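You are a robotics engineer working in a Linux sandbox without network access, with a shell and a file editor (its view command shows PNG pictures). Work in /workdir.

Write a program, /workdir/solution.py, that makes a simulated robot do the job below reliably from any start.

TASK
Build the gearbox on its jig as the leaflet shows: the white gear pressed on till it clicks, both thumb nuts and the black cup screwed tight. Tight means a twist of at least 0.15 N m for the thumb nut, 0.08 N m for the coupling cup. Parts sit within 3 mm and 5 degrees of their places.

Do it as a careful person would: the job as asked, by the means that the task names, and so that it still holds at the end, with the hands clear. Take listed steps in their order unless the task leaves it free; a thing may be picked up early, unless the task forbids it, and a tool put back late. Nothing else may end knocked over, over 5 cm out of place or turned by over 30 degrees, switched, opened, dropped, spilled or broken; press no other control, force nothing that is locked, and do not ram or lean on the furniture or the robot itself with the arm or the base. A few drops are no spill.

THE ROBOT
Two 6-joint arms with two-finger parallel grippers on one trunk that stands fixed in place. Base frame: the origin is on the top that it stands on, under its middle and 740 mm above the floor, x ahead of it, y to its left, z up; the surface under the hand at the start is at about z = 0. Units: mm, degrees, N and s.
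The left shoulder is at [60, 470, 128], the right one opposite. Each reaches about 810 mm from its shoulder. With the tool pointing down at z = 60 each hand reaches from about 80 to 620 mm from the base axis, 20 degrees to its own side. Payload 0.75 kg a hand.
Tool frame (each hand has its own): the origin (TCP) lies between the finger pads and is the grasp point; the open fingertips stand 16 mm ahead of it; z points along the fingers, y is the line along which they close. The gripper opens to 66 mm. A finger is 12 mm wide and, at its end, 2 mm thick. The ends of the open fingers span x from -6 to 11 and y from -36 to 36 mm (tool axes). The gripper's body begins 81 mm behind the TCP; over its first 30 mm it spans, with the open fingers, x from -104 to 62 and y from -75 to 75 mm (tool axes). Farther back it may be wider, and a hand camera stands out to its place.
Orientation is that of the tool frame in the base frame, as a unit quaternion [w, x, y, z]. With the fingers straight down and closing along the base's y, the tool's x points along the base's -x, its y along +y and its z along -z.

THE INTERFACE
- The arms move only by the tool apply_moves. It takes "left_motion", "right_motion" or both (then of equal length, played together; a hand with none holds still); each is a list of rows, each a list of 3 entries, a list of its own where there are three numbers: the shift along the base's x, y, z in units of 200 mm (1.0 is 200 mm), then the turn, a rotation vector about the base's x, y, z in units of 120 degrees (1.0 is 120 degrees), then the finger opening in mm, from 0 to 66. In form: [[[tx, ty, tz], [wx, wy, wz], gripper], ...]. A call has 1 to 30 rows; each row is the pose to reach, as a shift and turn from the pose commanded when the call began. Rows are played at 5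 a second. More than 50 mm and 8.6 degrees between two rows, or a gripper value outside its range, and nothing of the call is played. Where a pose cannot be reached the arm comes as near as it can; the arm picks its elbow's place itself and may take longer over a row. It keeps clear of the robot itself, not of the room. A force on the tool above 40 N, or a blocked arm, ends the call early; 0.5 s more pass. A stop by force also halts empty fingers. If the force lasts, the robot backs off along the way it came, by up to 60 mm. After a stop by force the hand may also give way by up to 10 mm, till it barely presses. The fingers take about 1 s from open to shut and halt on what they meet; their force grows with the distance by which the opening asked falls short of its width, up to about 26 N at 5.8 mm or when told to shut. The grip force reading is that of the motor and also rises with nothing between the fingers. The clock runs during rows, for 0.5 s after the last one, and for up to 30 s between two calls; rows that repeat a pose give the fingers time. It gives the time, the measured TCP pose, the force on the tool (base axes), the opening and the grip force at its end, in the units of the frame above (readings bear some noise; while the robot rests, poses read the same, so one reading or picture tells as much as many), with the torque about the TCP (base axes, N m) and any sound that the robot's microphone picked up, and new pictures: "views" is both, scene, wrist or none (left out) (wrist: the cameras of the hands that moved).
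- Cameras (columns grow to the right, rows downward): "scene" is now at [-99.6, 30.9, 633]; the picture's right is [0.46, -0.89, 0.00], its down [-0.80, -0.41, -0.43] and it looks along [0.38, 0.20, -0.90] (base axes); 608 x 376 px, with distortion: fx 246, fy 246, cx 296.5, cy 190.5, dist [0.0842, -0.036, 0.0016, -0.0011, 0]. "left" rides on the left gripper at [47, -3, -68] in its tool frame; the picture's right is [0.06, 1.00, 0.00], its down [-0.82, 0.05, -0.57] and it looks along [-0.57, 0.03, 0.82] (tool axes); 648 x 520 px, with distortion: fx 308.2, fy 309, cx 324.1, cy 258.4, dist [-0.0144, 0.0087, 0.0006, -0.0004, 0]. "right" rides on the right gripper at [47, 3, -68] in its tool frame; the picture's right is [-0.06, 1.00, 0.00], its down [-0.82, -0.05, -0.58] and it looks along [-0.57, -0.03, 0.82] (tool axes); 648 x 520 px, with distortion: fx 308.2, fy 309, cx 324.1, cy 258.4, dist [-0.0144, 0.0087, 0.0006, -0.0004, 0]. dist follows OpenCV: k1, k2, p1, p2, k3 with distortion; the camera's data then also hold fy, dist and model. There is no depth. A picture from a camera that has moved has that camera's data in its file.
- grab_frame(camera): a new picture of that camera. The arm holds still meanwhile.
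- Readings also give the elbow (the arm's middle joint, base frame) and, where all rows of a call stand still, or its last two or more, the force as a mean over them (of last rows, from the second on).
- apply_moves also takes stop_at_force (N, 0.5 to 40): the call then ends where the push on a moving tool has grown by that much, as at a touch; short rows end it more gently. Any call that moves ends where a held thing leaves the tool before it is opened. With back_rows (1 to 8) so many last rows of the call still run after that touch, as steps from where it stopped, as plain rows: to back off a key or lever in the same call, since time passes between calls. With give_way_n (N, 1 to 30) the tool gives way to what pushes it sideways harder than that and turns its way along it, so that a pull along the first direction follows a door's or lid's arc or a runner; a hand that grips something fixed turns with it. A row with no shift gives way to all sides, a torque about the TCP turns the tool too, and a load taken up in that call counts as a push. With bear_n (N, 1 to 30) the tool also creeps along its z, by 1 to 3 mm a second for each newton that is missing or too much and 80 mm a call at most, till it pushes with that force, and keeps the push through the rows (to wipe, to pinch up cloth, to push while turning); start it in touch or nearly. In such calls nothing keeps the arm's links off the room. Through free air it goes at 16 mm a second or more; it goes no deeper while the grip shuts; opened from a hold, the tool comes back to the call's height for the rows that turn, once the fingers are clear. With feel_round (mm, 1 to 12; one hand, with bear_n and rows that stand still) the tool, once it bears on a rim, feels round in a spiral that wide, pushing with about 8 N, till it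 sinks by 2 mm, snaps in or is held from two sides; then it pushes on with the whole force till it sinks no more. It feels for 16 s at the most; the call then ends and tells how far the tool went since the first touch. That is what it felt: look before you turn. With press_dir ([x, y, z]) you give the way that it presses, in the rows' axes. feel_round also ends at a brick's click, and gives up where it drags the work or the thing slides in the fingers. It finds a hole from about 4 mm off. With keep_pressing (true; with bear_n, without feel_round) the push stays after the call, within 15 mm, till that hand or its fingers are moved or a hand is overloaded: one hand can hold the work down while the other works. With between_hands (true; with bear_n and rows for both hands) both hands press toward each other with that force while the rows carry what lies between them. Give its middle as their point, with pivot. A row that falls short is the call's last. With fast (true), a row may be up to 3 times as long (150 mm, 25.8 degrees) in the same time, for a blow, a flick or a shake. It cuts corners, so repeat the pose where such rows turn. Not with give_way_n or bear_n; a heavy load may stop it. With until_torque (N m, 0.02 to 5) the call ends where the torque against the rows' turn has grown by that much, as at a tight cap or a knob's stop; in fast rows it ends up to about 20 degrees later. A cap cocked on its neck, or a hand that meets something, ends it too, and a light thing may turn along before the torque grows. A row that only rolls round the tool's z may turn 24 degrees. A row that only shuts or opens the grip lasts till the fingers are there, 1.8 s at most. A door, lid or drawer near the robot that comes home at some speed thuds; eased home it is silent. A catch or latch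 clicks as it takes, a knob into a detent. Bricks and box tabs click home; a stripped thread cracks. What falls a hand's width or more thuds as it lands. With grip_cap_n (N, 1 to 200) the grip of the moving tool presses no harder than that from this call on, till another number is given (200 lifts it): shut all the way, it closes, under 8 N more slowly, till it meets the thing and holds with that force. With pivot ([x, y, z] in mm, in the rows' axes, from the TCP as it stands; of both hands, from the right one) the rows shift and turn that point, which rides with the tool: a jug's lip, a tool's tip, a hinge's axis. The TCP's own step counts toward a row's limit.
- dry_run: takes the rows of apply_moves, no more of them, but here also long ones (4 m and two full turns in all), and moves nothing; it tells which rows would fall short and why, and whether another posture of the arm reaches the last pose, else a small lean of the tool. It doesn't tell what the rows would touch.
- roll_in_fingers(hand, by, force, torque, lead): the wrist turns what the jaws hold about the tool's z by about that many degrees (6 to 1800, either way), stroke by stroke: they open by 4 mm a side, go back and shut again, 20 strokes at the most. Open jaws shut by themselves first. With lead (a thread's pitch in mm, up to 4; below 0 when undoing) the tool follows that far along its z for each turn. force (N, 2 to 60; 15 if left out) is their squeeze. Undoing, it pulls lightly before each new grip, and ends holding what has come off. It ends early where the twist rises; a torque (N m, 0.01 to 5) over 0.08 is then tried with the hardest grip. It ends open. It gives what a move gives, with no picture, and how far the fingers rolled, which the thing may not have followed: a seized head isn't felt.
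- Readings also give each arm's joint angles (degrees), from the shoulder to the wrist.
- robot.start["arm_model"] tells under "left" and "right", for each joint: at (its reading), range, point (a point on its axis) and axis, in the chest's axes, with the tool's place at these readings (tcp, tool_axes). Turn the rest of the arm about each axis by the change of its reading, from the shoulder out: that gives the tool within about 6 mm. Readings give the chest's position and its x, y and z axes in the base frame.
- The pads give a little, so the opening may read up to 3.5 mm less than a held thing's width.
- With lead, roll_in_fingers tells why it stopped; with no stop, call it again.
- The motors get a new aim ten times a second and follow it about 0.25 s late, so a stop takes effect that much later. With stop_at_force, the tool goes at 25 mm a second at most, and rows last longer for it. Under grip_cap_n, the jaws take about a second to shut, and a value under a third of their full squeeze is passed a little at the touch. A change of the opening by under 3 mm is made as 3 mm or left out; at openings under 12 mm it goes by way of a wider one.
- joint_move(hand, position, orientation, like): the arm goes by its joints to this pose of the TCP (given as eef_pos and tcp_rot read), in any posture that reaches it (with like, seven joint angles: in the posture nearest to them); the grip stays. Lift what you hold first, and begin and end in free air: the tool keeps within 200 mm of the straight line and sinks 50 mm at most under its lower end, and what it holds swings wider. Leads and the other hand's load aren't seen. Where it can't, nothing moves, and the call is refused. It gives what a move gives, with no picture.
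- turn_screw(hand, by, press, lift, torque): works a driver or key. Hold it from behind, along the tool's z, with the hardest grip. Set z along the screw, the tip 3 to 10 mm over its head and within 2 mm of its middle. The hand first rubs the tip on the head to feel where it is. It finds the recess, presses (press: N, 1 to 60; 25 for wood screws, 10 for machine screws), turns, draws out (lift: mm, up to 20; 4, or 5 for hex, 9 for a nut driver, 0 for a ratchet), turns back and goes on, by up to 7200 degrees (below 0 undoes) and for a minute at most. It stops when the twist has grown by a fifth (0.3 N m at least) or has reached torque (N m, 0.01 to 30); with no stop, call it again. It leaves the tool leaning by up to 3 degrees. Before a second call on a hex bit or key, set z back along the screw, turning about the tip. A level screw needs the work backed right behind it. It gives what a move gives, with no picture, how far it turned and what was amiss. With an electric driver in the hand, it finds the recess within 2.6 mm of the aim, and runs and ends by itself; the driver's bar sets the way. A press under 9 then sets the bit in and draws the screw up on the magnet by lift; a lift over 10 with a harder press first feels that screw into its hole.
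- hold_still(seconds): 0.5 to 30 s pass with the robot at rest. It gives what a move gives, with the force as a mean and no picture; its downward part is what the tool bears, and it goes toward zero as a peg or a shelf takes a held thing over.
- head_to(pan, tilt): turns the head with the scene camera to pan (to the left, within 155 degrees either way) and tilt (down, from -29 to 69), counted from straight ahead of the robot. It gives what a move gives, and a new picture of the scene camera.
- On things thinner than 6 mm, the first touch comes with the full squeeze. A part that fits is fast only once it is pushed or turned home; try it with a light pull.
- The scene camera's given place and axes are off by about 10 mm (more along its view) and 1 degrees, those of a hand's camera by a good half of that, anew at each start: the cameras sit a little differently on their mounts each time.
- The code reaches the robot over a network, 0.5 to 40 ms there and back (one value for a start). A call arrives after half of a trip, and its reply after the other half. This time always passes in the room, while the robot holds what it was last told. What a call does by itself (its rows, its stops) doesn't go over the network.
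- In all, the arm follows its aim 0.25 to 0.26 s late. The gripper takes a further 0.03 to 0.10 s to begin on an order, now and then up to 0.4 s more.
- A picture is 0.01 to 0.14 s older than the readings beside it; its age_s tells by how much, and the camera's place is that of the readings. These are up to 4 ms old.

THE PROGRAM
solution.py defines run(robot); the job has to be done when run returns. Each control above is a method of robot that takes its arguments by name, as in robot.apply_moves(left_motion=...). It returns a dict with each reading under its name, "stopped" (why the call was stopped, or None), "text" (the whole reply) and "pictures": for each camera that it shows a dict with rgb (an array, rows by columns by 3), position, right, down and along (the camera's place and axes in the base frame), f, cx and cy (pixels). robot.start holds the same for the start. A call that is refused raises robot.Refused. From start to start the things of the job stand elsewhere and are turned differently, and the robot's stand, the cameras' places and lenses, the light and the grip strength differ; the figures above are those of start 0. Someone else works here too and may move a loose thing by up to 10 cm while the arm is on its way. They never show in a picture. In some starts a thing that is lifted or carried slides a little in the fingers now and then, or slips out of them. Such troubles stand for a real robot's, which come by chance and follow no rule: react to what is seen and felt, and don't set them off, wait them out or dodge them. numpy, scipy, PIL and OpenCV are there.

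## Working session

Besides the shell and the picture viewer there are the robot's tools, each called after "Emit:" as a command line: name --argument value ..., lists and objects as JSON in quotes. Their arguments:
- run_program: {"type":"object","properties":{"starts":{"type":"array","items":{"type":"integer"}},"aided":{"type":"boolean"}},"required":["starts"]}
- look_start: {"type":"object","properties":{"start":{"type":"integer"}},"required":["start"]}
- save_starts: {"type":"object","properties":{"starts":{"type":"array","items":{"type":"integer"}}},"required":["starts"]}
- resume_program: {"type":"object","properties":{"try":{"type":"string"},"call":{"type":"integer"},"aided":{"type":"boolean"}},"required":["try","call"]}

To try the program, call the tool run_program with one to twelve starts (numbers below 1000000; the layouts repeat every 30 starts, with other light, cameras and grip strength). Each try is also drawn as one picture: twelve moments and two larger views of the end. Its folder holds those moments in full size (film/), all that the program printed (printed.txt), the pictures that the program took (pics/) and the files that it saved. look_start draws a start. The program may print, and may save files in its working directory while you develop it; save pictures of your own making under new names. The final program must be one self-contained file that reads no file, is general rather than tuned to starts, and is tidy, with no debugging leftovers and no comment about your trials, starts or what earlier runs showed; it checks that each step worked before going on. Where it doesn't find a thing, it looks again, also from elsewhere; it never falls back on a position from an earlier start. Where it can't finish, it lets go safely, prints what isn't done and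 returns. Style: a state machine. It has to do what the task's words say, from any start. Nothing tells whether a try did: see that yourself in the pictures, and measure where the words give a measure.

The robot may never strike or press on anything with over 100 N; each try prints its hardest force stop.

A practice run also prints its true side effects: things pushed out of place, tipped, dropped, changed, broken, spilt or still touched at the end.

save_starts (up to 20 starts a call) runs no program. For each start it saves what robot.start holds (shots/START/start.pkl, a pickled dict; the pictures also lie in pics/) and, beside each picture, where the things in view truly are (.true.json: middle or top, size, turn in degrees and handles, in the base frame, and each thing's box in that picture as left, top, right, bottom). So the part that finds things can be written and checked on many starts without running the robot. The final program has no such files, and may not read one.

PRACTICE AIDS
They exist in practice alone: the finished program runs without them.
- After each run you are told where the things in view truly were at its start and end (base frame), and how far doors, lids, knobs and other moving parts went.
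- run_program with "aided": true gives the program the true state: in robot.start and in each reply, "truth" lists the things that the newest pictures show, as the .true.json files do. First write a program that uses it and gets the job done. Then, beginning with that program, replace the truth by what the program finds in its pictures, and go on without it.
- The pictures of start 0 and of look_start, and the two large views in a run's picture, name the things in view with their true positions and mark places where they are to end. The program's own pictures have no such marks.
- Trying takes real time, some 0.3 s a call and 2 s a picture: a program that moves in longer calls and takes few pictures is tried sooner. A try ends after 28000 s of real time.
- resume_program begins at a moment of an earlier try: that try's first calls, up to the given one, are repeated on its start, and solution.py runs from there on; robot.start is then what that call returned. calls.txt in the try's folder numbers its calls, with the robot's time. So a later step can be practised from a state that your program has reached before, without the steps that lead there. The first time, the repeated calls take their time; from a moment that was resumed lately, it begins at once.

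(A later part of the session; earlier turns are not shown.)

```bash
cd /workdir; cat src/60_job.py
```

```text
# ---------------------------------------------------------------- the job

class Step:
    """A part and its seat on the jig.

    Each gate is a height over the seat at which the part meets a hole or a pin, with the height
    under which it has surely gone through. A threaded part has a pitch and a torque.
    """

    def __init__(self, name, kind, y, z, gates, pitch=0.0, torque=0.0):
        self.name, self.kind, self.seat = name, kind, pose((0, y, z))
        self.gates, self.pitch, self.torque = gates, pitch, torque


STEPS = [
    Step("lower output bearing", BEARING, OUTPUT_Y, 16, [(4, 2.7)]),
    Step("lower input bearing", BEARING, INPUT_Y, 16, [(4, 2.7)]),
    Step("output shaft", OUTPUT_SHAFT, OUTPUT_Y, 13, [(11, 2.4)]),
    Step("input shaft", INPUT_SHAFT, INPUT_Y, 13, [(12.5, 2.4)]),
    Step("bridge", BRIDGE, np.mean(POSTS_Y), 46, [(43, 39), (22.3, 13)]),
    Step("first thumb nut", NUT, POSTS_Y[0], 54, [(14.3, 10)], pitch=1.0, torque=0.15),
    Step("second thumb nut", NUT, POSTS_Y[1], 54, [(14.3, 10)], pitch=1.0, torque=0.15),
    Step("upper output bearing", BEARING, OUTPUT_Y, 54, [(16, 11), (4, 2.7)]),
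    Step("upper input bearing", BEARING, INPUT_Y, 54, [(35, 31), (19, 14), (4, 2.7)]),
    Step("spacer", SPACER, INPUT_Y, 62, [(27, 23), (11, 5)]),
    Step("white gear", GEAR, INPUT_Y, 70, [(19, 7)]),
    Step("black cup", CUP, INPUT_Y, 79, [(10, 7.5)], pitch=1.25, torque=0.08),
]
BENCH = ((0, 620), (-320, 700))
PARKED = {"left": pose((300, 540, 260), pointing_down(-30)),
          "right": pose((330, -470, 260), pointing_down(30))}
# Views of the bench: place, yaw and pitch of the tool.
BENCH_VIEWS = {
    "left": [((380, 470, 280), 70, 0), ((430, 530, 280), 0, -10), ((400, 330, 280), 0, -10),
             ((400, 140, 250), -35, 0), ((330, 190, 300), -90, 0), ((210, 150, 280), -130, 0),
             ((240, 370, 280), -170, 0), ((350, 610, 300), -90, -5), ((330, 400, 310), -90, 0)],
    "right": [((420, -310, 290), 45, 0), ((330, -330, 280), 90, 0), ((190, -240, 280), 130, 0),
              ((290, -110, 280), 90, 10), ((400, -180, 250), 45, 0), ((300, -130, 280), -50, -5)]}
# Views of the jig: the tool's yaw, the bearing and size of its lean, and the least distance.
JIG_VIEWS = {
    "left": [(-170, 0, 0, 215), (-130, -100, 16, 225), (-90, -40, -13, 240), (-90, -90, 8, 200),
             (-40, -85, -14, 215), (0, -30, 16, 210), (40, 40, -5, 220)],
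    "right": [(70, 70, 28, 400), (130, 95, 42, 320), (10, 45, 42, 320), (-40, 80, 45, 260),
              (-70, 85, 42, 240)]}


class Job:
    """The state machine. Each state is a method that returns the next, or None at the end."""

    def __init__(self, robot):
        self.robot = robot
        self.left, self.right = Arm(robot, "left"), Arm(robot, "right")
        self.arm = self.right
        self.jig, self.leaflets, self.surveyed = None, [], False
        self.steps, self.loose, self.fitted, self.stands = list(STEPS), [], [], []
        self.part, self.held, self.fastened, self.missed_at = None, None, False, np.zeros(3)
        self.visits, self.tried = Counter(), []

    def run(self):
        state = self.survey
        while state and self.visits[state] < 16:
            self.visits[state] += 1
            note(self, state)  #DBG
            try:
                state = state()
            except (Setback, self.robot.Refused) as setback:
                print(f"{self.step.name}: {setback}")
                say("SETBACK", setback)  #DBG
                state = self.recover
        self.finish()

    # ---- what is known

    @property
    def step(self):
        return self.steps[0]

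    @property
    def seat(self):
        return self.jig @ self.step.seat

    def things(self):
        """Everything on the bench but the part that is being worked on."""
        return [(self.jig, JIG_SOLIDS), *self.stands,
                *(part.body for part in self.fitted + self.loose if part is not self.part)]

    def obstacles(self, spot):
        """What a hand at this spot has to keep clear of."""
        near = [body for body in self.things() if norm(body[0][:2, 3] - spot[:2]) < 260]
        return [*near, *ROBOT_BODIES, *self.leaflets]

    def at_hand(self, kind):
        return [part for part in self.loose if part.kind is kind]

    def take_stock(self, views, area):
        """Replaces what is known of the loose parts in an area by what these views show."""
        hiding = [(self.jig, JIG_SOLIDS), *(part.body for part in self.fitted)]
        self.loose = [part for part in self.loose if not inside(area, part.spot)
                      or len(nearest_views(part.spot, views, hiding)) < 4]
        for kind, needed in Counter(step.kind for step in self.steps).items():
            missing = needed - len(self.at_hand(kind))
            if missing:
                known, thorough = self.loose + self.fitted, self.surveyed and kind is self.step.kind
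                self.loose += find_parts(kind, missing, views, area, hiding, known, thorough)
        self.stands = self.stands or [(pose((*part.spot[:2], 0), self.jig[:3, :3]), STAND_SOLIDS)
                                      for part in self.at_hand(INPUT_SHAFT)]
        for part in self.loose: say(" have", *versus(self, part))  #DBG

    def look_at_jig(self):
        """A view whose pose is corrected by where it shows the jig."""
        view, part = self.arm.look(), self.part
        bodies = [other.body for other in self.fitted]
        bodies.append(part.body if self.held is None else (view.tool @ self.held, part.kind.solids))
        spread, reaches = np.array([0.7, 0.7, 0.4, 0.15, 0.15, 0.2]), (3, 2, 1.5)
        if self.arm is self.right:
            spread, reaches = 4 * spread, (6, 4, *reaches)
        fit = Fit([view], jig_outline, nudged(self.jig), spread, reaches, None, JIG_SOLIDS, bodies)
        if fit.support > 0.45:
            view.correction = self.jig @ inverse(fit.pose)
        say(" jig", fit.x, fit.support, fit.share)  #DBG
        return view

    def check_hold(self, view):
        """Makes sure that the part is between the fingers and sees how it lies there."""
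        kind = self.part.kind
        if not kind.fills(self.arm.gap):
            raise Setback(f"the fingers stand at {self.arm.gap} mm")
        fit = fit_held(view, kind, self.held)
        say(" held", self.arm.gap, gap_between(self.held, inverse(view.tool) @ fit.pose)[:5].round(1), fit.support, *versus(self, Part(kind, fit.pose))); keep(fit)  #DBG
        if fit.support > LIKELY:
            self.held = inverse(view.tool) @ fit.pose

    # ---- moving about

    def use(self, arm):
        """Lets this arm have the bench."""
        if arm is not self.arm:
            self.travel(PARKED[self.arm.side])
            self.arm = arm

    def travel(self, goal, opening=None):
        """Goes to the goal over everything on the way, and no higher with a part in hand."""
        arm = self.arm
        points, bodies = hand_points(arm.opening), [] if self.jig is None else self.things()
        if self.held is not None:
            points = np.vstack([hand_points(arm.gap), apply(self.held, self.part.kind.corners)])
        elif self.part:
            bodies.append(self.part.body)

        def clear(tool, sink=0):
            outside = apply(tool, points)
            lift = (skyline(outside, bodies, 25) + 18 - outside[:, 2]).max()
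            return shifted(tool, max(lift, -sink) * UP)

        def in_front(tool):
            return before_leaflets(tool, points, self.leaflets)

        start, end = clear(arm.tool), clear(goal)
        middle = [in_front(clear(tool, 0 if self.held is None else 60))
                  for tool in arm.way(in_front(start), in_front(end), 25)]
        way = [*arm.way(start, in_front(start), 25), *middle, *arm.way(in_front(end), end, 25)]
        arm.move(start, *map(clear, way), goal, opening=opening)

    def look_from(self, tool):
        self.travel(tool, OPEN)
        return self.arm.look()

    def look_over_bench(self, arm, turned):
        self.use(arm)
        tools = [pose(place, pitched(yaw + turned, pitch))
                 for place, yaw, pitch in BENCH_VIEWS[arm.side]]
        return [self.look_from(tool) for tool in tools if arm.reaches(tool)]

    def look_round(self, spot, turned):
        """Views of a spot from four sides, by the nearer arm."""
        arm = min((self.left, self.right),
                  key=lambda arm: norm(spot - SHOULDERS[arm.side]) - 100 * (arm is self.arm))
        self.use(arm)
        bearing, obstacles, views = heading(spot - SHOULDERS[arm.side]), self.obstacles(spot), []
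        for yaw in bearing + turned + np.array([-135, -45, 45, 135]):
            for lean in (0, 15, -15, 30, -30):
                tool = viewpoint(arm, spot, pointing_down(yaw, lean_toward(bearing, lean)), 270)
                if awkwardness(arm, tool, OPEN, obstacles) < 5:
                    views.append(self.look_from(tool))
                    break
        return views

    def calibrate(self, views):
        """Finds the errors of the arm in use from more views of the jig; gives the jig's pose."""
        arm, first = self.arm, find_jig(views)
        if first is None:
            raise Setback("the jig isn't in view")
        calibration = Calibration(arm, flat_pose(*first.pose[:2, 3], heading(first.pose[:3, 0])))
        calibration.add_fingers(views)
        calibration.add_sight(first)
        for yaw, bearing, lean, least in JIG_VIEWS[arm.side]:
            axes = pointing_down(yaw, lean_toward(bearing, lean))
            for distance in range(least, 500, 20):
                tool = viewpoint(arm, apply(calibration.jig, BASE_TOP * UP), axes, distance)
                if arm.reaches(tool):
                    views.append(self.look_from(tool))
                    calibration.add_jig(views[-1])
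                    break
        calibration.add_fingers(views)
        say(" cal", len(calibration.sights), calibration.fingers is not None, np.median(abs(calibration.misses(calibration.x))), calibration.x)  #DBG
        if len(calibration.sights) < 4:
            raise Setback("the jig isn't seen clearly")
        return calibration.jig

    # ---- taking and leaving

    def poised(self, grasp, margin):
        """The grasp drawn back until the fingertips are that far from the part."""
        nearest = apply(inverse(grasp) @ self.part.pose, self.part.kind.corners)[:, 2].min()
        return grasp @ pose((nearest - TIP - margin) * UP)

    def grasps(self, part):
        """Costs and (part, arm, tool axes, opening) of the ways to take a part."""
        self.part, kind = part, part.kind
        obstacles = [*self.obstacles(part.spot), part.body]
        for axes in grasp_axes(part):
            tool = grasp_pose(part, axes)
            held = inverse(tool) @ part.pose
            slant, end_on = slant_of(held), kind is INPUT_SHAFT and held[0, 2] > 0.1
            if distances(apply(self.poised(tool, 25), hand_points(OPEN)), self.leaflets).min() < 3:
                continue
            for arm in (self.left, self.right):
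                detour = 15 * (arm is self.right or slant > kind.slant)
                detour += 0.15 * slant + max(0.0, slant - STEEPEST) + 16 * end_on
                detour += sum(3 + 6 * (norm(axes - other) < 0.6)
                              for user, other in self.tried[:-1] if user is arm)
                for opening in (kind.width + 16, kind.width + 8):
                    cost = awkwardness(arm, tool, opening, obstacles) + detour
                    yield cost, (part, arm, axes, opening)

    def look_closely(self):
        """Tells whether the part is where it was; sees just where and which way round it lies."""
        view, part, kind = self.arm.look(), self.part, self.part.kind
        guesses = [part.pose]
        if kind is BRIDGE:
            guesses.append(part.pose @ flat_pose(0, 0, 180))
        elif 180 in kind.rests:
            guesses.append(kind.overturned(part.pose))
        shift = (8, 8, 4 if upright(part.pose) else 1)
        lean = (0.5, 0.5, 6 if kind is BRIDGE or not upright(part.pose) else 0.1)
        fits = [fit_part([view], kind, guess, shift, lean, bodies=self.things())
                for guess in guesses]
        fit = max(fits, key=lambda fit: fit.evidence * (1.1 if fit is fits[0] else 1))
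        say(" close", [(f.x[:6].round(1), round(f.support, 2), round(f.evidence)) for f in fits], *versus(self, Part(part.kind, fit.pose))); keep(fit)  #DBG
        if fit.support > LIKELY:
            part.pose = fit.pose
        return fit.support > LIKELY

    def grasp(self, axes, opening):
        """Closes the fingers on the part, coming from just above it."""
        arm, part = self.arm, self.part
        grasp = grasp_pose(part, axes)
        above = self.poised(grasp, 5)
        arm.move(above, opening=opening, rest=2)
        arm.settle(above, 2.0, tries=3)
        if norm(above[:3, 3] - grasp[:3, 3]) > 12:
            arm.move(grasp @ pose(-3 * UP), step=8)
        arm.settle(grasp, 0.9)
        if norm(gap_between(grasp, arm.tool)[:3]) > 3.5:
            raise Setback("the fingers don't get down beside the part")
        say(" grasp", gap_between(grasp, arm.tool)[:3])  #DBG
        arm.grip(0)
        self.held = squared(inverse(arm.tool) @ part.pose)
        self.loose.remove(part)

    def let_go(self):
        arm = self.arm
        self.part.pose, self.held = arm.tool @ self.held, None
        arm.grip(self.part.kind.width + 8)
        arm.move(self.poised(arm.tool, 8), step=8)

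    def seating(self):
        """Costs and yaws of the ways for the left hand to fit the part as it is held."""
        kind, obstacles = self.step.kind, self.obstacles(self.seat[:3, 3])
        for yaw in range(-180, 180, 30):
            tool = carrying(kind, self.held, shifted(self.seat, 5 * UP), yaw)
            yield awkwardness(self.left, tool, kind.width + 8, obstacles) - tool[1, 0], yaw

    def carry_on(self):
        """The state for the part in hand: to its seat if it fits as it is held."""
        fits = (self.arm is self.left and slant_of(self.held) < self.step.kind.slant + 5
                and self.visits[self.fit] < 5 * (1 + self.visits[self.set_down])
                and min(self.seating())[0] < np.inf)
        return self.fit if fits else self.set_down

    def hold_gear(self):
        """Keeps the input shaft from turning, with the right hand on the white gear."""
        arm, gear = self.right, apply(self.seat, -4.5 * UP)
        stretch = (gear - apply(arm.base, SHOULDERS["right"]))[:2]

        def toward(short, pitch=70):
            """The hand comes from the side as far as its reach allows, to keep the wrist bent."""
            bearing = heading(stretch) + np.interp(norm(stretch) - short, (720, 800), (20, 4))
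            axes = pointing_down(bearing + 180, lean_toward(bearing, pitch))
            return pose(gear - short * direction(bearing) - axes @ (4, 0, TIP), axes)

        self.travel(shifted(self.left.tool, (0, 60, 40)))
< truncated lines 303-313 >
...tool - goal)[2, 3]
                say(" reach", gap_between(goal, arm.tool)[:3])  #DBG
                if abs(high - 0.5) < 2.5:
                    break
                aim = shifted(aim, -0.5 * high * UP)
            arm.grip(0, 15)
            say(" hold", short, gap_between(goal, arm.tool)[:3], arm.joints, arm.gap)  #DBG
        finally:
            self.arm = self.left
        if not GEAR.width - 2.5 - short < arm.gap < GEAR.width + 2.5:
            raise Setback("the right hand has missed the gear")

    def free_gear(self):
        arm = self.right
        if self.arm is self.left and norm(arm.tool[:3, 3] - self.jig[:3, 3]) < 250:
            arm.grip(OPEN)
            back = arm.tool @ pose(-35 * UP)
            arm.move(shifted(back, 10 * UP), step=10)
            arm.move(shifted(back @ pose(-40 * UP), 70 * UP), PARKED["right"])

    # ---- the states

    def survey(self):
        """Measures both arms against the jig and finds the parts."""
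        self.right.base = np.eye(4)
        seen = []
        for arm in (self.left, self.right):
            views = self.look_over_bench(arm, 10 * (self.visits[self.survey] - 1))
            jig = self.calibrate(views)
            if arm is self.left:
                self.jig, self.leaflets = jig, find_leaflets(views, jig)
            arm.base = self.jig @ inverse(jig)
            seen += views
        self.use(self.left)
        self.take_stock(seen, BENCH)
        self.surveyed = True
        return self.pick

    def search(self):
        """Looks round the spot where the part was last, and then over the whole bench."""
        turned = (0, 20, -20)[(self.visits[self.search] - 1) % 3]
        if self.part:
            self.loose = [part for part in self.loose if part is not self.part]
            spot = self.part.spot * (1, 1, 0)
            views = self.look_round(spot, turned)
            self.part = None
            if views:
                self.take_stock(views, [(value - 160, value + 160) for value in spot[:2]])
        if not self.at_hand(self.step.kind):
            self.visits["bench"] += 1
            if self.visits["bench"] > 3:
                print(f"{self.step.name}: not found")
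                return None
            views = self.look_over_bench(self.right, turned)
            views += self.look_over_bench(self.left, turned)
            self.take_stock(views + self.look_round(self.jig[:3, 3], turned), BENCH)
        return self.pick

    def pick(self):
        """Takes a part for this step after a close look; one that lies on something goes first."""
        parts = self.at_hand(self.step.kind)
        if not parts:
            return self.search
        highest = max(part.spot[2] for part in parts)
        options = [(cost + 60 * max(0.0, SURE - part.support), grasp) for part in parts
                   if part.spot[2] > highest - 3 for cost, grasp in self.grasps(part)]
        self.part, arm, axes, opening = cheapest(options, "no hand gets at the part")
        self.tried.append((arm, axes))
        self.use(arm)
        say(" plan", arm.side, arm.stance(grasp_pose(self.part, axes)).round(), opening, *versus(self, self.part))  #DBG
        self.travel(self.poised(grasp_pose(self.part, axes), 25), OPEN)
        axis = self.part.pose[:3, 2]
        found_again = norm(self.part.spot - self.missed_at) < 3
        if not self.look_closely() and not found_again:
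            print(f"{self.step.name}: the part isn't where it was")
            self.missed_at = self.part.spot
            return self.search
        if axis @ self.part.pose[:3, 2] < 0:
            return self.pick
        self.grasp(min(grasp_axes(self.part), key=lambda other: norm(other - axes)), opening)
        arm.move(shifted(arm.tool, 20 * UP), step=8)
        self.check_hold(arm.look())
        return self.carry_on()

    def set_down(self):
        """Lays the held part on a free spot, as upright as it can, for the left hand to take."""
        arm, kind, held = self.arm, self.part.kind, self.held
        spots = grid(np.arange(170, 400, 15), np.arange(-60, 500, 15), [6])
        room = distances(spots, self.things() + ROBOT_BODIES).clip(None, kind.radius + 45)
        strain = sum(abs(norm(spots - SHOULDERS[side], axis=1) - 400).clip(120)
                     for side in (arm.side, "left"))
        merit = room - 0.5 * strain - 0.05 * norm(spots - arm.tool[:3, 3], axis=1)
        steepest = 54 if kind is BRIDGE else STEEPEST
        tilt, pitch = min((tilt_of(pitched(0, pitch) @ held[:3, :3]), pitch)
                          for pitch in range(-steepest, steepest + 1))
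        edges = np.linspace(kind.corners, np.roll(kind.corners, 2, 0), 9).reshape(-1, 3)
        outside = np.vstack([apply(held, kind.corners), hand_points(kind.width)])
        options = []
        for rank, spot in enumerate(spots[np.argsort(-merit)[:12]]):
            obstacles = self.obstacles(spot)
            for yaw in range(0, 360, 15):
                tool = pose(spot, pitched(yaw, pitch))
                tool = shifted(tool, (0.7 - apply(tool, outside)[:, 2].min()) * UP)
                laid = apply(tool @ held, edges)
                toppled = (laid - laid[:, 2:] * (tool @ held)[:3, 2]) * (1, 1, 0)
                crowding = max(0.0, 25 - distances(np.vstack([laid, toppled]), obstacles).min())
                cost = awkwardness(arm, tool, kind.width + 16, obstacles)
                if tilt > 25 and kind is not BRIDGE:  # it will be taken from the other side next
                    other_side = pose(spot + 25 * UP, pitched(yaw + 180, pitch))
                    cost += min(awkwardness(self.left, other_side, kind.width + 16, obstacles), 20)
                options.append((cost + 0.5 * crowding + 0.2 * rank, tool))
        tool = cheapest(options, "there is no room to lay the part down")
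        say(" down", arm.stance(tool), tool[:3, 3], tilt_of(tool @ held))  #DBG
        self.travel(shifted(tool, 8 * UP))
        arm.settle(shifted(tool, 4 * UP), 1.5, tries=3)
        arm.dip(apply(arm.tool, TIP * UP)[2] - apply(tool, TIP * UP)[2])
        self.let_go()
        if not upright(self.part.pose):
            return self.search
        self.part.pose = kind.resting(self.part.spot, heading(self.part.pose[:3, 0]))
        self.loose.append(self.part)
        return self.pick

    def fit(self):
        """Carries the part over its seat, feels it through each gate and lets go."""
        arm, step, seat = self.left, self.step, self.seat
        yaw = cheapest(self.seating(), "the hand doesn't get at the seat")
        widening = 0.4 * min(self.visits[self.fit] - 1, 3)

        def over(height):
            return carrying(step.kind, self.held, shifted(seat, height * UP), yaw)

        def height():
            return (arm.tool @ self.held - seat)[2, 3]

        def feel(reach, rows):
            arm.scribble(seat[:3, 3], self.held[:3, 3], reach, rows)
            say(" scr ", gap_between(seat, arm.tool @ self.held)[:3], arm.force)  #DBG
            if step.kind in (INPUT_SHAFT, OUTPUT_SHAFT):
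                self.check_hold(arm.look())
                if tilt_of(arm.tool @ self.held) > 7:
                    raise Setback("the shaft has swung in the fingers")

        self.travel(over(step.gates[0][0] + 10))
        arm.settle(over(step.gates[0][0] + 7), 2.0, tries=3)
        view = self.look_at_jig()
        self.check_hold(view)
        if tilt_of(view.tool @ self.held) > 8:
            return self.carry_on()
        seat = inverse(view.correction) @ seat
        for entry, through in step.gates:
            if height() > entry + 2:
                twist = 0.3 if step.kind is BRIDGE else 2
                arm.settle(over(entry + 2.5), 0.7, self.held[:3, 3], twist, tries=7)
                say(" over", entry, gap_between(seat, arm.tool @ self.held)[:3])  #DBG
                arm.dip(3.5)
                say(" dip ", gap_between(seat, arm.tool @ self.held)[:3], arm.force)  #DBG
            for reach in (1.0, 1.6, 2.2, 2.8):
                if height() > max(through, entry - 3):
                    feel(reach + widening, 20)
            for reach in (0, 0, 0.8, 1.4):
                if through < height() < entry - 3:
                    feel(reach, 12)
            if height() > max(through + 1, entry - 6, 5.5):
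                raise Setback("the part doesn't go down")
        self.let_go()
        return self.check

    def check(self):
        """Sees from two sides whether the part sits in its place."""
        arm, step, seat, kind = self.left, self.step, self.seat, self.step.kind
        axes = pointing_down(arm.stance(arm.tool)[3])
        arm.move(pose(seat[:3, 3] + (kind.height + 60) * UP, axes), opening=OPEN)
        from_above = self.look_at_jig()
        for yaw, pitch in ((-20, 20), (-140, 10)):
            self.travel(viewpoint(arm, seat[:3, 3], pitched(yaw, pitch), 175))
            views = [from_above, self.look_at_jig()]
            fit = best_of(fit_part(views, kind, shifted(seat, lift * UP), (2, 2, 3), (5, 5, 0.5),
                                   bodies=self.things())
                          for lift in np.arange(0, step.gates[0][0] + 2, 2.5))
            say(" check", (fit.pose - seat)[:3, 3], tilt_of(fit.pose), fit.support, *versus(self, Part(kind, fit.pose))); keep(fit)  #DBG
            if fit.support > (0.45 if kind.radius > 20 else 0.57):
                break
        else:
            print(f"{step.name}: the part isn't at its seat")
            return self.search
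        self.part.pose = fit.pose
        offset, tilt = (fit.pose - seat)[:3, 3], tilt_of(fit.pose)
        aside, high = norm(offset[:2]), offset[2]
        in_line = aside < 2 and tilt < 9 and -1.8 < high < step.gates[-1][1] + 2
        home = in_line and high < 1.4 and (tilt < 3 or kind not in (BEARING, BRIDGE))
        if home and (self.fastened or not (step.pitch or kind is GEAR)):
            return self.advance
        if in_line and step.pitch:
            return self.screw
        if in_line and kind in (GEAR, BEARING) and (self.fastened or self.visits["presses"] < 2):
            return self.press
        print(f"{step.name}: {high:.1f} mm high, {aside:.1f} mm aside, {tilt:.0f} degrees askew")
        if home and kind is GEAR:  # it clicks only with one side up
            self.part.pose = kind.overturned(fit.pose)
        self.visits["presses"] = 0
        self.loose.append(self.part)
        return self.pick

    def advance(self):
        """Counts the step as done."""
        self.fitted.append(Part(self.step.kind, self.seat))
        self.steps.pop(0)
        self.part, self.fastened, self.left.heard = None, False, ""
        self.visits, self.tried = Counter(), []
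        return self.pick if self.steps else None

    def press(self):
        """Pushes the part home with the fingertips: a bearing lightly, the gear till it clicks."""
        arm, kind, tips = self.left, self.step.kind, (4, 0, TIP)

        def over(height):
            axes = pointing_down(-90)
            return pose(apply(self.seat, (kind.height + height) * UP) - axes @ tips, axes)

        self.visits["presses"] += 1
        self.travel(over(14), 20)
        arm.settle(over(6), 0.8, tips, 3)
        for force in (8, 14, 20, 24, 28, 32) if kind is GEAR else (5, 10):
            if "snap" not in arm.heard:
                arm.bear(over(1.5), force, tips)
                say(" press", force, gap_between(over(0), arm.tool), arm.force, arm.heard)  #DBG
        arm.bear(over(3), 0, tips, rows=3)
        arm.move(over(25), step=10)
        self.fastened = "snap" in arm.heard
        return self.check

    def screw(self):
        """Turns the part down its thread, stroke by stroke, till it withstands the torque."""
        arm, step, kind = self.left, self.step, self.step.kind
        height = self.part.pose[2, 3] - self.seat[2, 3]
        axes = pointing_down(heading(self.seat[:3, 3] - SHOULDERS["left"]) - STROKE[0])

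        def wound_back(height):
            tips = apply(self.seat, (max(height, 0) + kind.tips_at) * UP)
            return pose(tips - axes @ (PAD_X, 0, TIP), axes)

        if kind is CUP:
            self.hold_gear()
        self.travel(wound_back(height + kind.height), kind.width + 12)
        arm.settle(wound_back(height + kind.height), 2, twist=5, tries=3)
        self.fastened, stalls = False, 0
        for _ in range(20):
            arm.settle(wound_back(height), 1.4, twist=5, tries=6)
            arm.grip(0)
            if not kind.fills(arm.gap):
                raise Setback("the fingers have missed the part")
            free_run = min(360 * (height - 1) / step.pitch, STROKE[1] - STROKE[0])
            if free_run > 20 and not stalls:
                arm.twist(free_run, step.pitch, fast=True, until_torque=0.15)
            # The margin covers the wrist's friction; it shrinks where the pads keep slipping.
            firm = arm.tighten(step.pitch, step.torque + max(0.16 - 0.015 * stalls, 0.075))
            turned = arm.joints[5] - STROKE[0]
            height -= step.pitch * turned / 360
            self.fastened = firm and stalls > 0 and turned < 40
            stalls = stalls + 1 if turned < 40 else int(firm)
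            say(" stroke", turned, height, arm.gap, apply(inverse(self.seat) @ arm.tool, (PAD_X, 0, TIP)), firm, arm.heard, arm.reply["right_finger_gap"], "|", torques())  #DBG
            arm.grip(kind.width + 7)
            if self.fastened:
                break
            arm.twist(-turned, fast=True)
        arm.move(shifted(arm.tool, 45 * UP), step=8)
        self.free_gear()
        return self.check

    def recover(self):
        """Backs off after a setback and goes on from what is still in hand."""
        arm = self.arm
        if self.held is not None and not self.part.kind.fills(arm.gap):
            self.part.pose, self.held = self.part.kind.resting(arm.tool[:3, 3]), None
        if self.held is None:
            arm.grip(min(max(arm.opening, arm.gap + 8), OPEN))
        arm.move(shifted(arm.tool, 30 * UP), step=8)
        if not self.surveyed:
            return self.survey
        if self.held is not None:
            return self.carry_on()
        self.free_gear()
        at_seat = (arm is self.left and self.part and self.part not in self.loose
                   and norm((self.part.pose - self.seat)[:2, 3]) < 15)
        return self.check if at_seat else self.search

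    def finish(self):
        """Lays down what is still held, takes the hands clear and tells what is left."""
        endings = [self.set_down] * (self.held is not None) + [self.free_gear] * self.surveyed
        for ending in [*endings, lambda: self.travel(PARKED[self.arm.side])]:
            try:
                ending()
            except (Setback, self.robot.Refused) as setback:
                print(setback)
        left = ", ".join(step.name for step in self.steps)
        print(f"Not done: {left}" if left else "The gearbox is built.")


def run(robot):
    return debug(robot)  #DBG
    Job(robot).run()
```

```bash
cd /workdir; ls runs/042_start125 runs/042_start125/film; ls runs/042_start125/pics | grep png | tr '\n' ' '; echo; grep -n grab_frame runs/042_start125/calls.txt | tail -120 | head -70 | cut -c1-80
```

```text
runs/042_start125:
calls.txt
film
film.png
pics
printed.txt
solution.py

runs/042_start125/film:
00_0s.png
01_61s.png
02_107s.png
03_203s.png
04_284s.png
05_458s.png
06_630s.png
07_913s.png
08_1065s.png
09_1317s.png
10_1558s.png
11_1903s.png
000_left.png 000_right.png 000_scene.png 004_left.png 006_left.png 009_left.png 012_left.png 014_left.png 017_left.png 019_left.png 022_left.png 024_left.png 027_left.png 029_left.png 032_left.png 034_left.png 037_left.png 039_left.png 042_left.png 046_right.png 049_right.png 051_right.png 054_right.png 056_right.png 059_right.png 063_right.png 065_right.png 070_right.png 072_right.png 075_right.png 082_left.png 092_left.png 096_left.png 109_left.png 111_left.png 114_left.png 121_left.png 126_left.png 141_left.png 143_left.png 147_left.png 155_left.png 160_left.png 165_left.png 167_left.png 171_left.png 174_left.png 176_left.png 187_left.png 190_left.png 196_left.png 198_left.png 201_left.png 205_left.png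 207_left.png 209_left.png 219_left.png 222_left.png 249_left.png 251_left.png 253_left.png 263_left.png 267_left.png 279_left.png 281_left.png 402_left.png 405_left.png 407_left.png 415_left.png 419_left.png 429_left.png 431_left.png 575_left.png 577_left.png 579_left.png 582_left.png 584_left.png 586_left.png 588_left.png 592_left.png 602_left.png 606_left.png 631_left.png 633_left.png 645_left.png 647_left.png 649_left.png 656_left.png 659_left.png 684_left.png 686_left.png 688_left.png 695_left.png 700_left.png 713_left.png 715_left.png 718_left.png 720_left.png 722_left.png 724_left.png 726_left.png 731_right.png 733_right.png 735_right.png 737_right.png 739_right.png 741_right.png 744_left.png 746_left.png 748_left.png 750_left.png 752_left.png 754_left.png 756_left.png 758_left.png 760_left.png 763_left.png 765_left.png 767_left.png 769_left.png 774_left.png 776_left.png 778_left.png 780_left.png 785_right.png 787_right.png 789_right.png 791_right.png 793_right.png 795_right.png 798_left.png 800_left.png 802_left.png 804_left.png 806_left.png 808_left.png 810_left.png 812_left.png 814_left.png 816_left.png 819_left.png 821_left.png 823_left.png 828_left.png 830_left.png 832_left.png 834_left.png 840_left.png 842_left.png 844_left.png 846_left.png 851_left.png 853_left.png 855_left.png 857_left.png 862_left.png 864_left.png 870_left.png 872_left.png 874_left.png 876_left.png 880_right.png 882_right.png 884_right.png 886_right.png 888_right.png 890_right.png 893_left.png 895_left.png 897_left.png 899_left.png 902_left.png 904_left.png 906_left.png 908_left.png 910_left.png 912_left.png 914_left.png 916_left.png 918_left.png 
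```

```bash
cd /workdir; cat src/35_parts.py src/50_plan.py
```

```text
# ---------------------------------------------------------------- the parts
# A part's frame lies under its middle. The bridge's y runs toward its shorter end.

BRIDGE_POCKETS_Y, BRIDGE_HOLE_Y, BRIDGE_BLOCK_Y = (20.6, -17.05), 61.4, (-36.1, 39.6)


def teeth(count, module, z, contrast):
    """The tips and flanks of a spur gear's teeth."""
    pitch = count * module / 2
    tooth = np.array([(pitch + module, 0, z, 0, 1, 0, contrast),
                      (pitch, -0.68 * module, z, 0.94, 0.34, 0, contrast),
                      (pitch, 0.68 * module, z, -0.94, 0.34, 0, contrast)])
    spins = [turn(UP * 360 * k / count) for k in range(count)]
    return np.vstack([samples(tooth[:, :3] @ s.T, tooth[:, 3:6] @ s.T, contrast) for s in spins])


def bearing_outline(eye):
    return both_ends(np.vstack([ring(10.9, 8, RED, 48), ring(6.9, 8, NOT_RED, 32)]), 0, eye)


def spacer_outline(eye):
    bore = ring(4.7, 8, DULL, 40)
    return np.vstack([drum(7.95, 0.4, 7.6, CRIMSON, 48, eye),
                      both_ends(bore[facing(bore, eye)], 0, eye)])


def nut_outline(eye):
    root = ring(6.45, 4, ANY, 24)
    neck = np.vstack([ring(3.3, 0, ANY, 24), ring(6.45, 0, ANY, 48), root[near_half(root, eye)]])
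    return np.vstack([drum(11.8, 4, 13, YELLOW, 48, eye),
                      end_face(ring(3.15, 13, ANY, 24), neck, eye)])


def gear_outline(eye):
    holes = [ring(2.4, 9, DARK, 10, 13.1 * direction(a)[:2]) for a in range(0, 360, 45)]
    return both_ends(np.vstack([ring(4.95, 9, DARK, 24), *holes]), 0, eye)


def cup_outline(eye):
    return np.vstack([drum(9.8, 0, 28, DARK, 48, eye),
                      end_face(ring(6.6, 28, DARK, 24), ring(4.2, 0, DARK, 24), eye)])


def input_shaft_outline(eye):
    if eye[2] > norm(eye[:2]):
        steps = np.vstack([ring(6.25, 31.9, LIGHT, 40), ring(4.97, 59.9, ANY, 24)])
        return np.vstack([teeth(16, 1.255, 26.3, ANY), flanks(11.15, 12, 26, ANY, 5, eye),
                          steps[near_half(steps, eye)], flanks(4.15, 61, 75, GREY, 6, eye),
                          ring(3.6, 76.1, ANY, 24)])
    rims = np.vstack([ring(10.3, z, ANY, 36) for z in (12, 26)])
    return np.vstack([silhouette(ring(10, 26, YELLOW, 24), 12, eye), rims[near_half(rims, eye)],
                      silhouette(ring(3.6, 76, ANY, 16), 0, eye),
                      flanks(3.95, 0, 9, ANY, 4, eye), flanks(11.15, 12, 26, ANY, 7, eye),
                      flanks(4.8, 32, 60, ANY, 12, eye), flanks(3.6, 61, 75, GREY, 6, eye)])


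def output_shaft_outline(eye):
    if norm(eye) < 230:
        rim = silhouette(teeth(44, 1.25, 24.6, DARK), 14.8, eye, near_half)
    else:
        rim = drum(28.2, 14.8, 24.6, DARK, 80, eye)
    return np.vstack([rim, end_face(ring(3.7, 57, ANY, 32), ring(3.7, 0, ANY, 32), eye),
                      flanks(4.8, 32, 56, ANY, 10, eye)])


def bridge_outline(eye):
    rim = rectangle((-18.9, 18.9), (-72, 72), 8, BLUE, 4)
    rim[(rim[:, 1] > BRIDGE_BLOCK_Y[0]) & (rim[:, 1] < BRIDGE_BLOCK_Y[1]), 2] = 12
    holes = np.vstack([*(ring(3.15, 8, DARK, 16, (0, y)) for y in (BRIDGE_HOLE_Y, -BRIDGE_HOLE_Y)),
                       *(ring(6.25, 8, ANY, 20, (0, y)) for y in BRIDGE_POCKETS_Y)])
    parts = [silhouette(rim, 0, eye), both_ends(holes, 0, eye)]
    if eye[2] > 0:
        parts += [line((-19, y, 12), (19, y, 12), ANY, 8) for y in BRIDGE_BLOCK_Y]
        parts += [ring(13.7, 12, ANY, 24, (0, y)) for y in BRIDGE_POCKETS_Y]
    return np.vstack(parts)


class Kind:
    """What is known of a kind of part.

    The fingers close to its width, with their tips at the height tips_at, and lean against its
    axis by no more than slant when they fit it. Its look repeats with each period of spin.
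    At the height middle, the first radius of each pair has more of its tint than the second.
    Besides upright, it can lie at the tilts in rests. A reversible part is the same both ways up.
    """

    def __init__(self, name, outline, solids, width, tips_at, middle, tint, radii,
                 period=0, rests=(), slant=12, reversible=False):
        self.name, self.outline, self.solids = name, outline, solids
        self.width, self.tips_at = width, tips_at
        self.middle, self.tint, self.radii = middle, np.float32(tint), radii
        self.period, self.rests, self.slant, self.reversible = period, rests, slant, reversible
        self.corners = np.vstack([solid.corners for solid in solids])
        self.radius, self.height = norm(self.corners[:, :2], axis=1).max(), self.corners[:, 2].max()

    def fills(self, gap):
        """Whether fingers that stand at this gap can have it between them."""
        return abs(gap - self.width) < 0.5 + 0.12 * self.width

    def overturned(self, frame):
        return frame @ pose(self.height * UP, turn((180, 0, 0)))

    def resting(self, spot, yaw=0.0, tilt=0.0, floor=0.0):
        """Its pose when it lies on a floor with its middle over the spot."""
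        rotation = turn(yaw * UP) @ turn((0, tilt, 0))
        foot = spot[:2] - self.middle * rotation[:2, 2]
        return pose((*foot, floor - (self.corners @ rotation[2]).min()), rotation)


BEARING = Kind("bearing", bearing_outline, [cylinder(13, 0, 7.8)],
               width=25.5, tips_at=3.3, middle=7, tint=(6, -6, 0), radii=[(9, 14), (9, 4)],
               reversible=True)
SPACER = Kind("spacer", spacer_outline, [cylinder(7.8, 0, 7.8)],
              width=15.5, tips_at=2.5, middle=5, tint=(2, -2, 0), radii=[(5, 14)],
              rests=[90], reversible=True)
NUT = Kind("thumb nut", nut_outline, [cylinder(11.3, 4.2, 12.8), cylinder(6.1, 0, 12)],
           width=23, tips_at=3, middle=10, tint=(-2, 6, -4), radii=[(7, 18)], rests=[180, 90])
GEAR = Kind("white gear", gear_outline, [cylinder(20.5, 0, 8.8)],
            width=41, tips_at=2.5, middle=9, tint=(-2, 0, 5), radii=[(8, 26), (17, 26), (8, 0)],
            period=45, rests=[90], reversible=True)
CUP = Kind("cup", cup_outline, [cylinder(9.5, 0, 27.8)],
           width=19, tips_at=14, middle=14, tint=(-1.2, 0, 0), radii=[(4, 22)], rests=[90, 180])
INPUT_SHAFT = Kind("input shaft", input_shaft_outline,
                   [cylinder(9.5, 12.2, 25.8), cylinder(4.6, 0, 60), cylinder(3.4, 0, 75.8)],
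                   width=9, tips_at=42, middle=24, tint=(-2, 6, -4), radii=[(7, 17)],
                   period=22.5, rests=[96], slant=60)
OUTPUT_SHAFT = Kind("output shaft", output_shaft_outline,
                    [cylinder(26.5, 14.2, 23.8), cylinder(4.6, 0, 55.8)],
                    width=9, tips_at=35, middle=20, tint=(-1.2, 0, 0), radii=[(15, 38)],
                    period=360 / 44, rests=[33, 124], slant=35)
BRIDGE = Kind("bridge", bridge_outline, [box((-18.5, 18.5), (-71.5, 71.5), (0, 7.8))],
              width=38, tips_at=2.5, middle=8, tint=(-1, 0, 1), radii=[(12, 80)], period=360)


class Part:
    def __init__(self, kind, frame, support=1.0):
        if kind.reversible and frame[2, 2] < 0:
            frame = kind.overturned(frame)
        self.kind, self.pose, self.support = kind, frame, support

    @property
    def spot(self):
        return apply(self.pose, self.kind.middle * UP)

    @property
    def body(self):
        return self.pose, self.kind.solids


def spun(frame, about):
    """place(x) for a shift and a turn in the frame about, and a spin round the part's own axis."""
    within = inverse(about) @ frame
    return lambda x: about @ pose(x[:3], turn(x[3:6])) @ within @ flat_pose(0, 0, x[6])


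def fit_part(views, kind, guess, shift, lean=(0.1, 0.1, 0.1), about=None, bodies=()):
    """Fits a part that may be shifted and turned by about so much from the guess."""
    about = pose(apply(guess, kind.middle * UP)) if about is None else about
    step = norm(views[0].camera[:3, 3] - about[:3, 3]) / 170
    spans = [np.linspace(-s, s, 2 * int(s / size + 0.5) + 1) if s > size / 2 else [0]
             for s, size in zip((*shift, *lean), (step, step, 7, 12, 12, 12 - kind.radius / 7))]
    toothed = 0 < kind.period < 360 and (kind is not INPUT_SHAFT or tilt_of(guess) < 70)
    trials = grid(*spans, (-3, -1.5, 0, 1.5, 3) if toothed else [0])
    spread = [*shift, *lean, 10 if toothed else 0.1]
    return best_of(Fit(views, kind.outline, spun(guess @ flat_pose(0, 0, spin), about), spread,
                       (4, 3, 2, 1.5), trials, kind.solids, bodies)
                   for spin in (np.arange(0, kind.period - 1, 7.5) if toothed else [0]))


def squared(held):
    """A pose in the tool's frame, put midway between the pads and parallel to them."""
    axis = held[:3, 2]
    return pose(held[:3, 3] * (1, 0, 1), turn(swing(axis, axis * (1, 0, 1))) @ held[:3, :3])


def fit_held(view, kind, held):
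    """Fits a part between the fingers, where it may have swung or slid along its axis."""
    pads = pose((PAD_X, 0, TIP - 4))

    def moved(angle, slide, lean=(1, 6, 2)):
        swung = view.tool @ pads @ pose(rotation=turn((0, angle, 0))) @ inverse(pads)
        guess = swung @ squared(held) @ pose(-slide * UP)
        return fit_part([view], kind, guess, (2, 1, 0.5), lean, view.tool @ pads)

    fit, tall = moved(0, 0), kind.height > 20
    if not tall and kind.radius < 20 and abs(fit.x[4]) < 4.5:
        fit = moved(0, 0, (0.3, 0.3, 0.3))  # a small part doesn't show so slight a lean
    searches = [((-3, 3), (0, 3), 1.1),
                (range(-36, 37, 3 if tall else 6), (-4, 0, 4, 8) if tall else (0, 4), 1.25)]
    for angles, slides, margin in searches:
        if fit.support < 0.75:
            other = max((moved(angle, slide) for angle in angles for slide in slides),
                        key=lambda fit: fit.evidence)
            fit = other if other.evidence > margin * fit.evidence + 4 else fit
    return fit
# ---------------------------------------------------------------- planning

STAND_SOLIDS = [box((-20, 20), (-100, 22), (0, 14))]
GRIPPER_SOLIDS = [box((-35, 30), (-75, 75), (-111, -81)), box((30, 62), (-21, 21), (-100, -62)),
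                  box((-105, -35), (-21, 21), (-116, -96))]
STEEPEST = 40


def hand_points(gap):
    """Points on the fingers, then on the gripper's body, camera and wrist, in the tool's frame."""
    tip, root = grid((-1, 4.5, 10), (0, 2), [TIP]), grid((-29, -2, 25), (6, 36), [-60])
    finger = np.linspace(tip, root, 20).reshape(-1, 3) + (0, gap / 2, 0)
    return np.vstack([finger, finger * (1, -1, 1),
                      grid((-35, 0, 30), np.arange(-75, 76, 15), (-81, -111)),
                      grid((40, 62), (-21, 0, 21), (-62, -100)),
                      grid((-105, -70), (-21, 0, 21), (-96, -116)),
                      grid((-30, 30), (-30, 30), (-150, -190, -230))])


def before_leaflets(tool, points, leaflets):
    """A tool pose, drawn back until these points of it are in front of the leaflets' planes."""
    for frame, _ in leaflets:
        depth = (apply(inverse(frame) @ tool, points) @ (1, 0, -LEAFLET_SLOPE)).max()
        tool = shifted(tool, -max(0.0, depth + 15) * frame[:3, 0])
    return tool


def pitched(yaw, pitch):
    """Tool axes that are leaned about the line along which the fingers close."""
    return pointing_down(yaw, lean_toward(yaw, pitch))


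def slant_of(held):
    """The angle between the fingers and the axis of a part, given its pose in the tool's frame."""
    return 180 - tilt_of(held)


def grasp_axes(part):
    """The tool axes with which the fingers would close square on a part."""
    axis, askew = part.pose[:3, 2], np.eye(3)
    if part.kind is BRIDGE:
        askew = askew if upright(part.pose) else turn(swing(UP, axis * np.sign(axis[2])))
        yaws, pitches = heading(askew.T @ part.pose[:3, 1]) + np.array([0, 180]), range(-50, 51, 5)
    elif not upright(part.pose):
        yaws, pitches = heading(axis) + np.array([0, 180]), range(-48, 49, 3)
    else:
        yaws, pitches = range(0, 360, 15), range(-40, 41, 10)
    return [askew @ pitched(yaw, pitch) for yaw in yaws for pitch in pitches]


def grasp_pose(part, axes):
    kind = part.kind
    depth = min(8.0, (kind.height - kind.tips_at) / 2)
    middle = apply(part.pose, (kind.tips_at + depth) * UP)
    tool = pose(middle - axes @ (PAD_X, 0, TIP - depth), axes)
    floor = max(apply(part.pose, kind.corners)[:, 2].min(), -1.5) + min(kind.tips_at - 0.5, 2.8)
    lowest = apply(tool, hand_points(kind.width)[:6])[:, 2].min()
    return shifted(tool, UP * max(0.0, floor - lowest))


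def carrying(kind, held, target, yaw):
    """The tool pose that brings a held part to a target; a round part leaves the yaw free."""
    if kind is BRIDGE:
        return target @ inverse(held)
    axes = pointing_down(yaw)
    axes = turn(swing(axes @ held[:3, 2], target[:3, 2])) @ axes
    return pose(target[:3, 3] - axes @ held[:3, 3], axes)


def viewpoint(arm, target, axes, distance):
    """The tool pose from which the camera sees the target ahead of the fingers."""
    return pose(target - axes @ (arm.mount[:3, 3] + distance * np.array([-0.25, 0, 0.97])), axes)


def awkwardness(arm, tool, gap, bodies):
    """A tool pose's cost. It grows as the hand lacks room and as the joints near their ends."""
    if not (arm.reaches(tool) and arm.reaches(shifted(tool, 35 * UP))):
        return np.inf
    points = apply(tool, hand_points(gap))
    corners = np.vstack([apply(frame, solid.corners)
                         for frame, solids in bodies for solid in solids])
    room = min(distances(points, bodies).min(), distances(corners, [(tool, GRIPPER_SOLIDS)]).min())
    if room < 0.5 or points[240:, 2].min() < 8:
        return np.inf
    joints = arm.joints_for(tool)
    strain = abs(joints[5]) / 100 + 10 * max(0.0, joints[2] - 157)
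    return 2 * max(0.0, 8 - room) + 0.2 * max(0.0, 20 - room) + strain


def cheapest(options, trouble):
    """The option with the least cost, from (cost, option) pairs."""
    cost, option = min(options, key=lambda pair: pair[0], default=(np.inf, None))
    if cost == np.inf:
        raise Setback(trouble)
    return option
```

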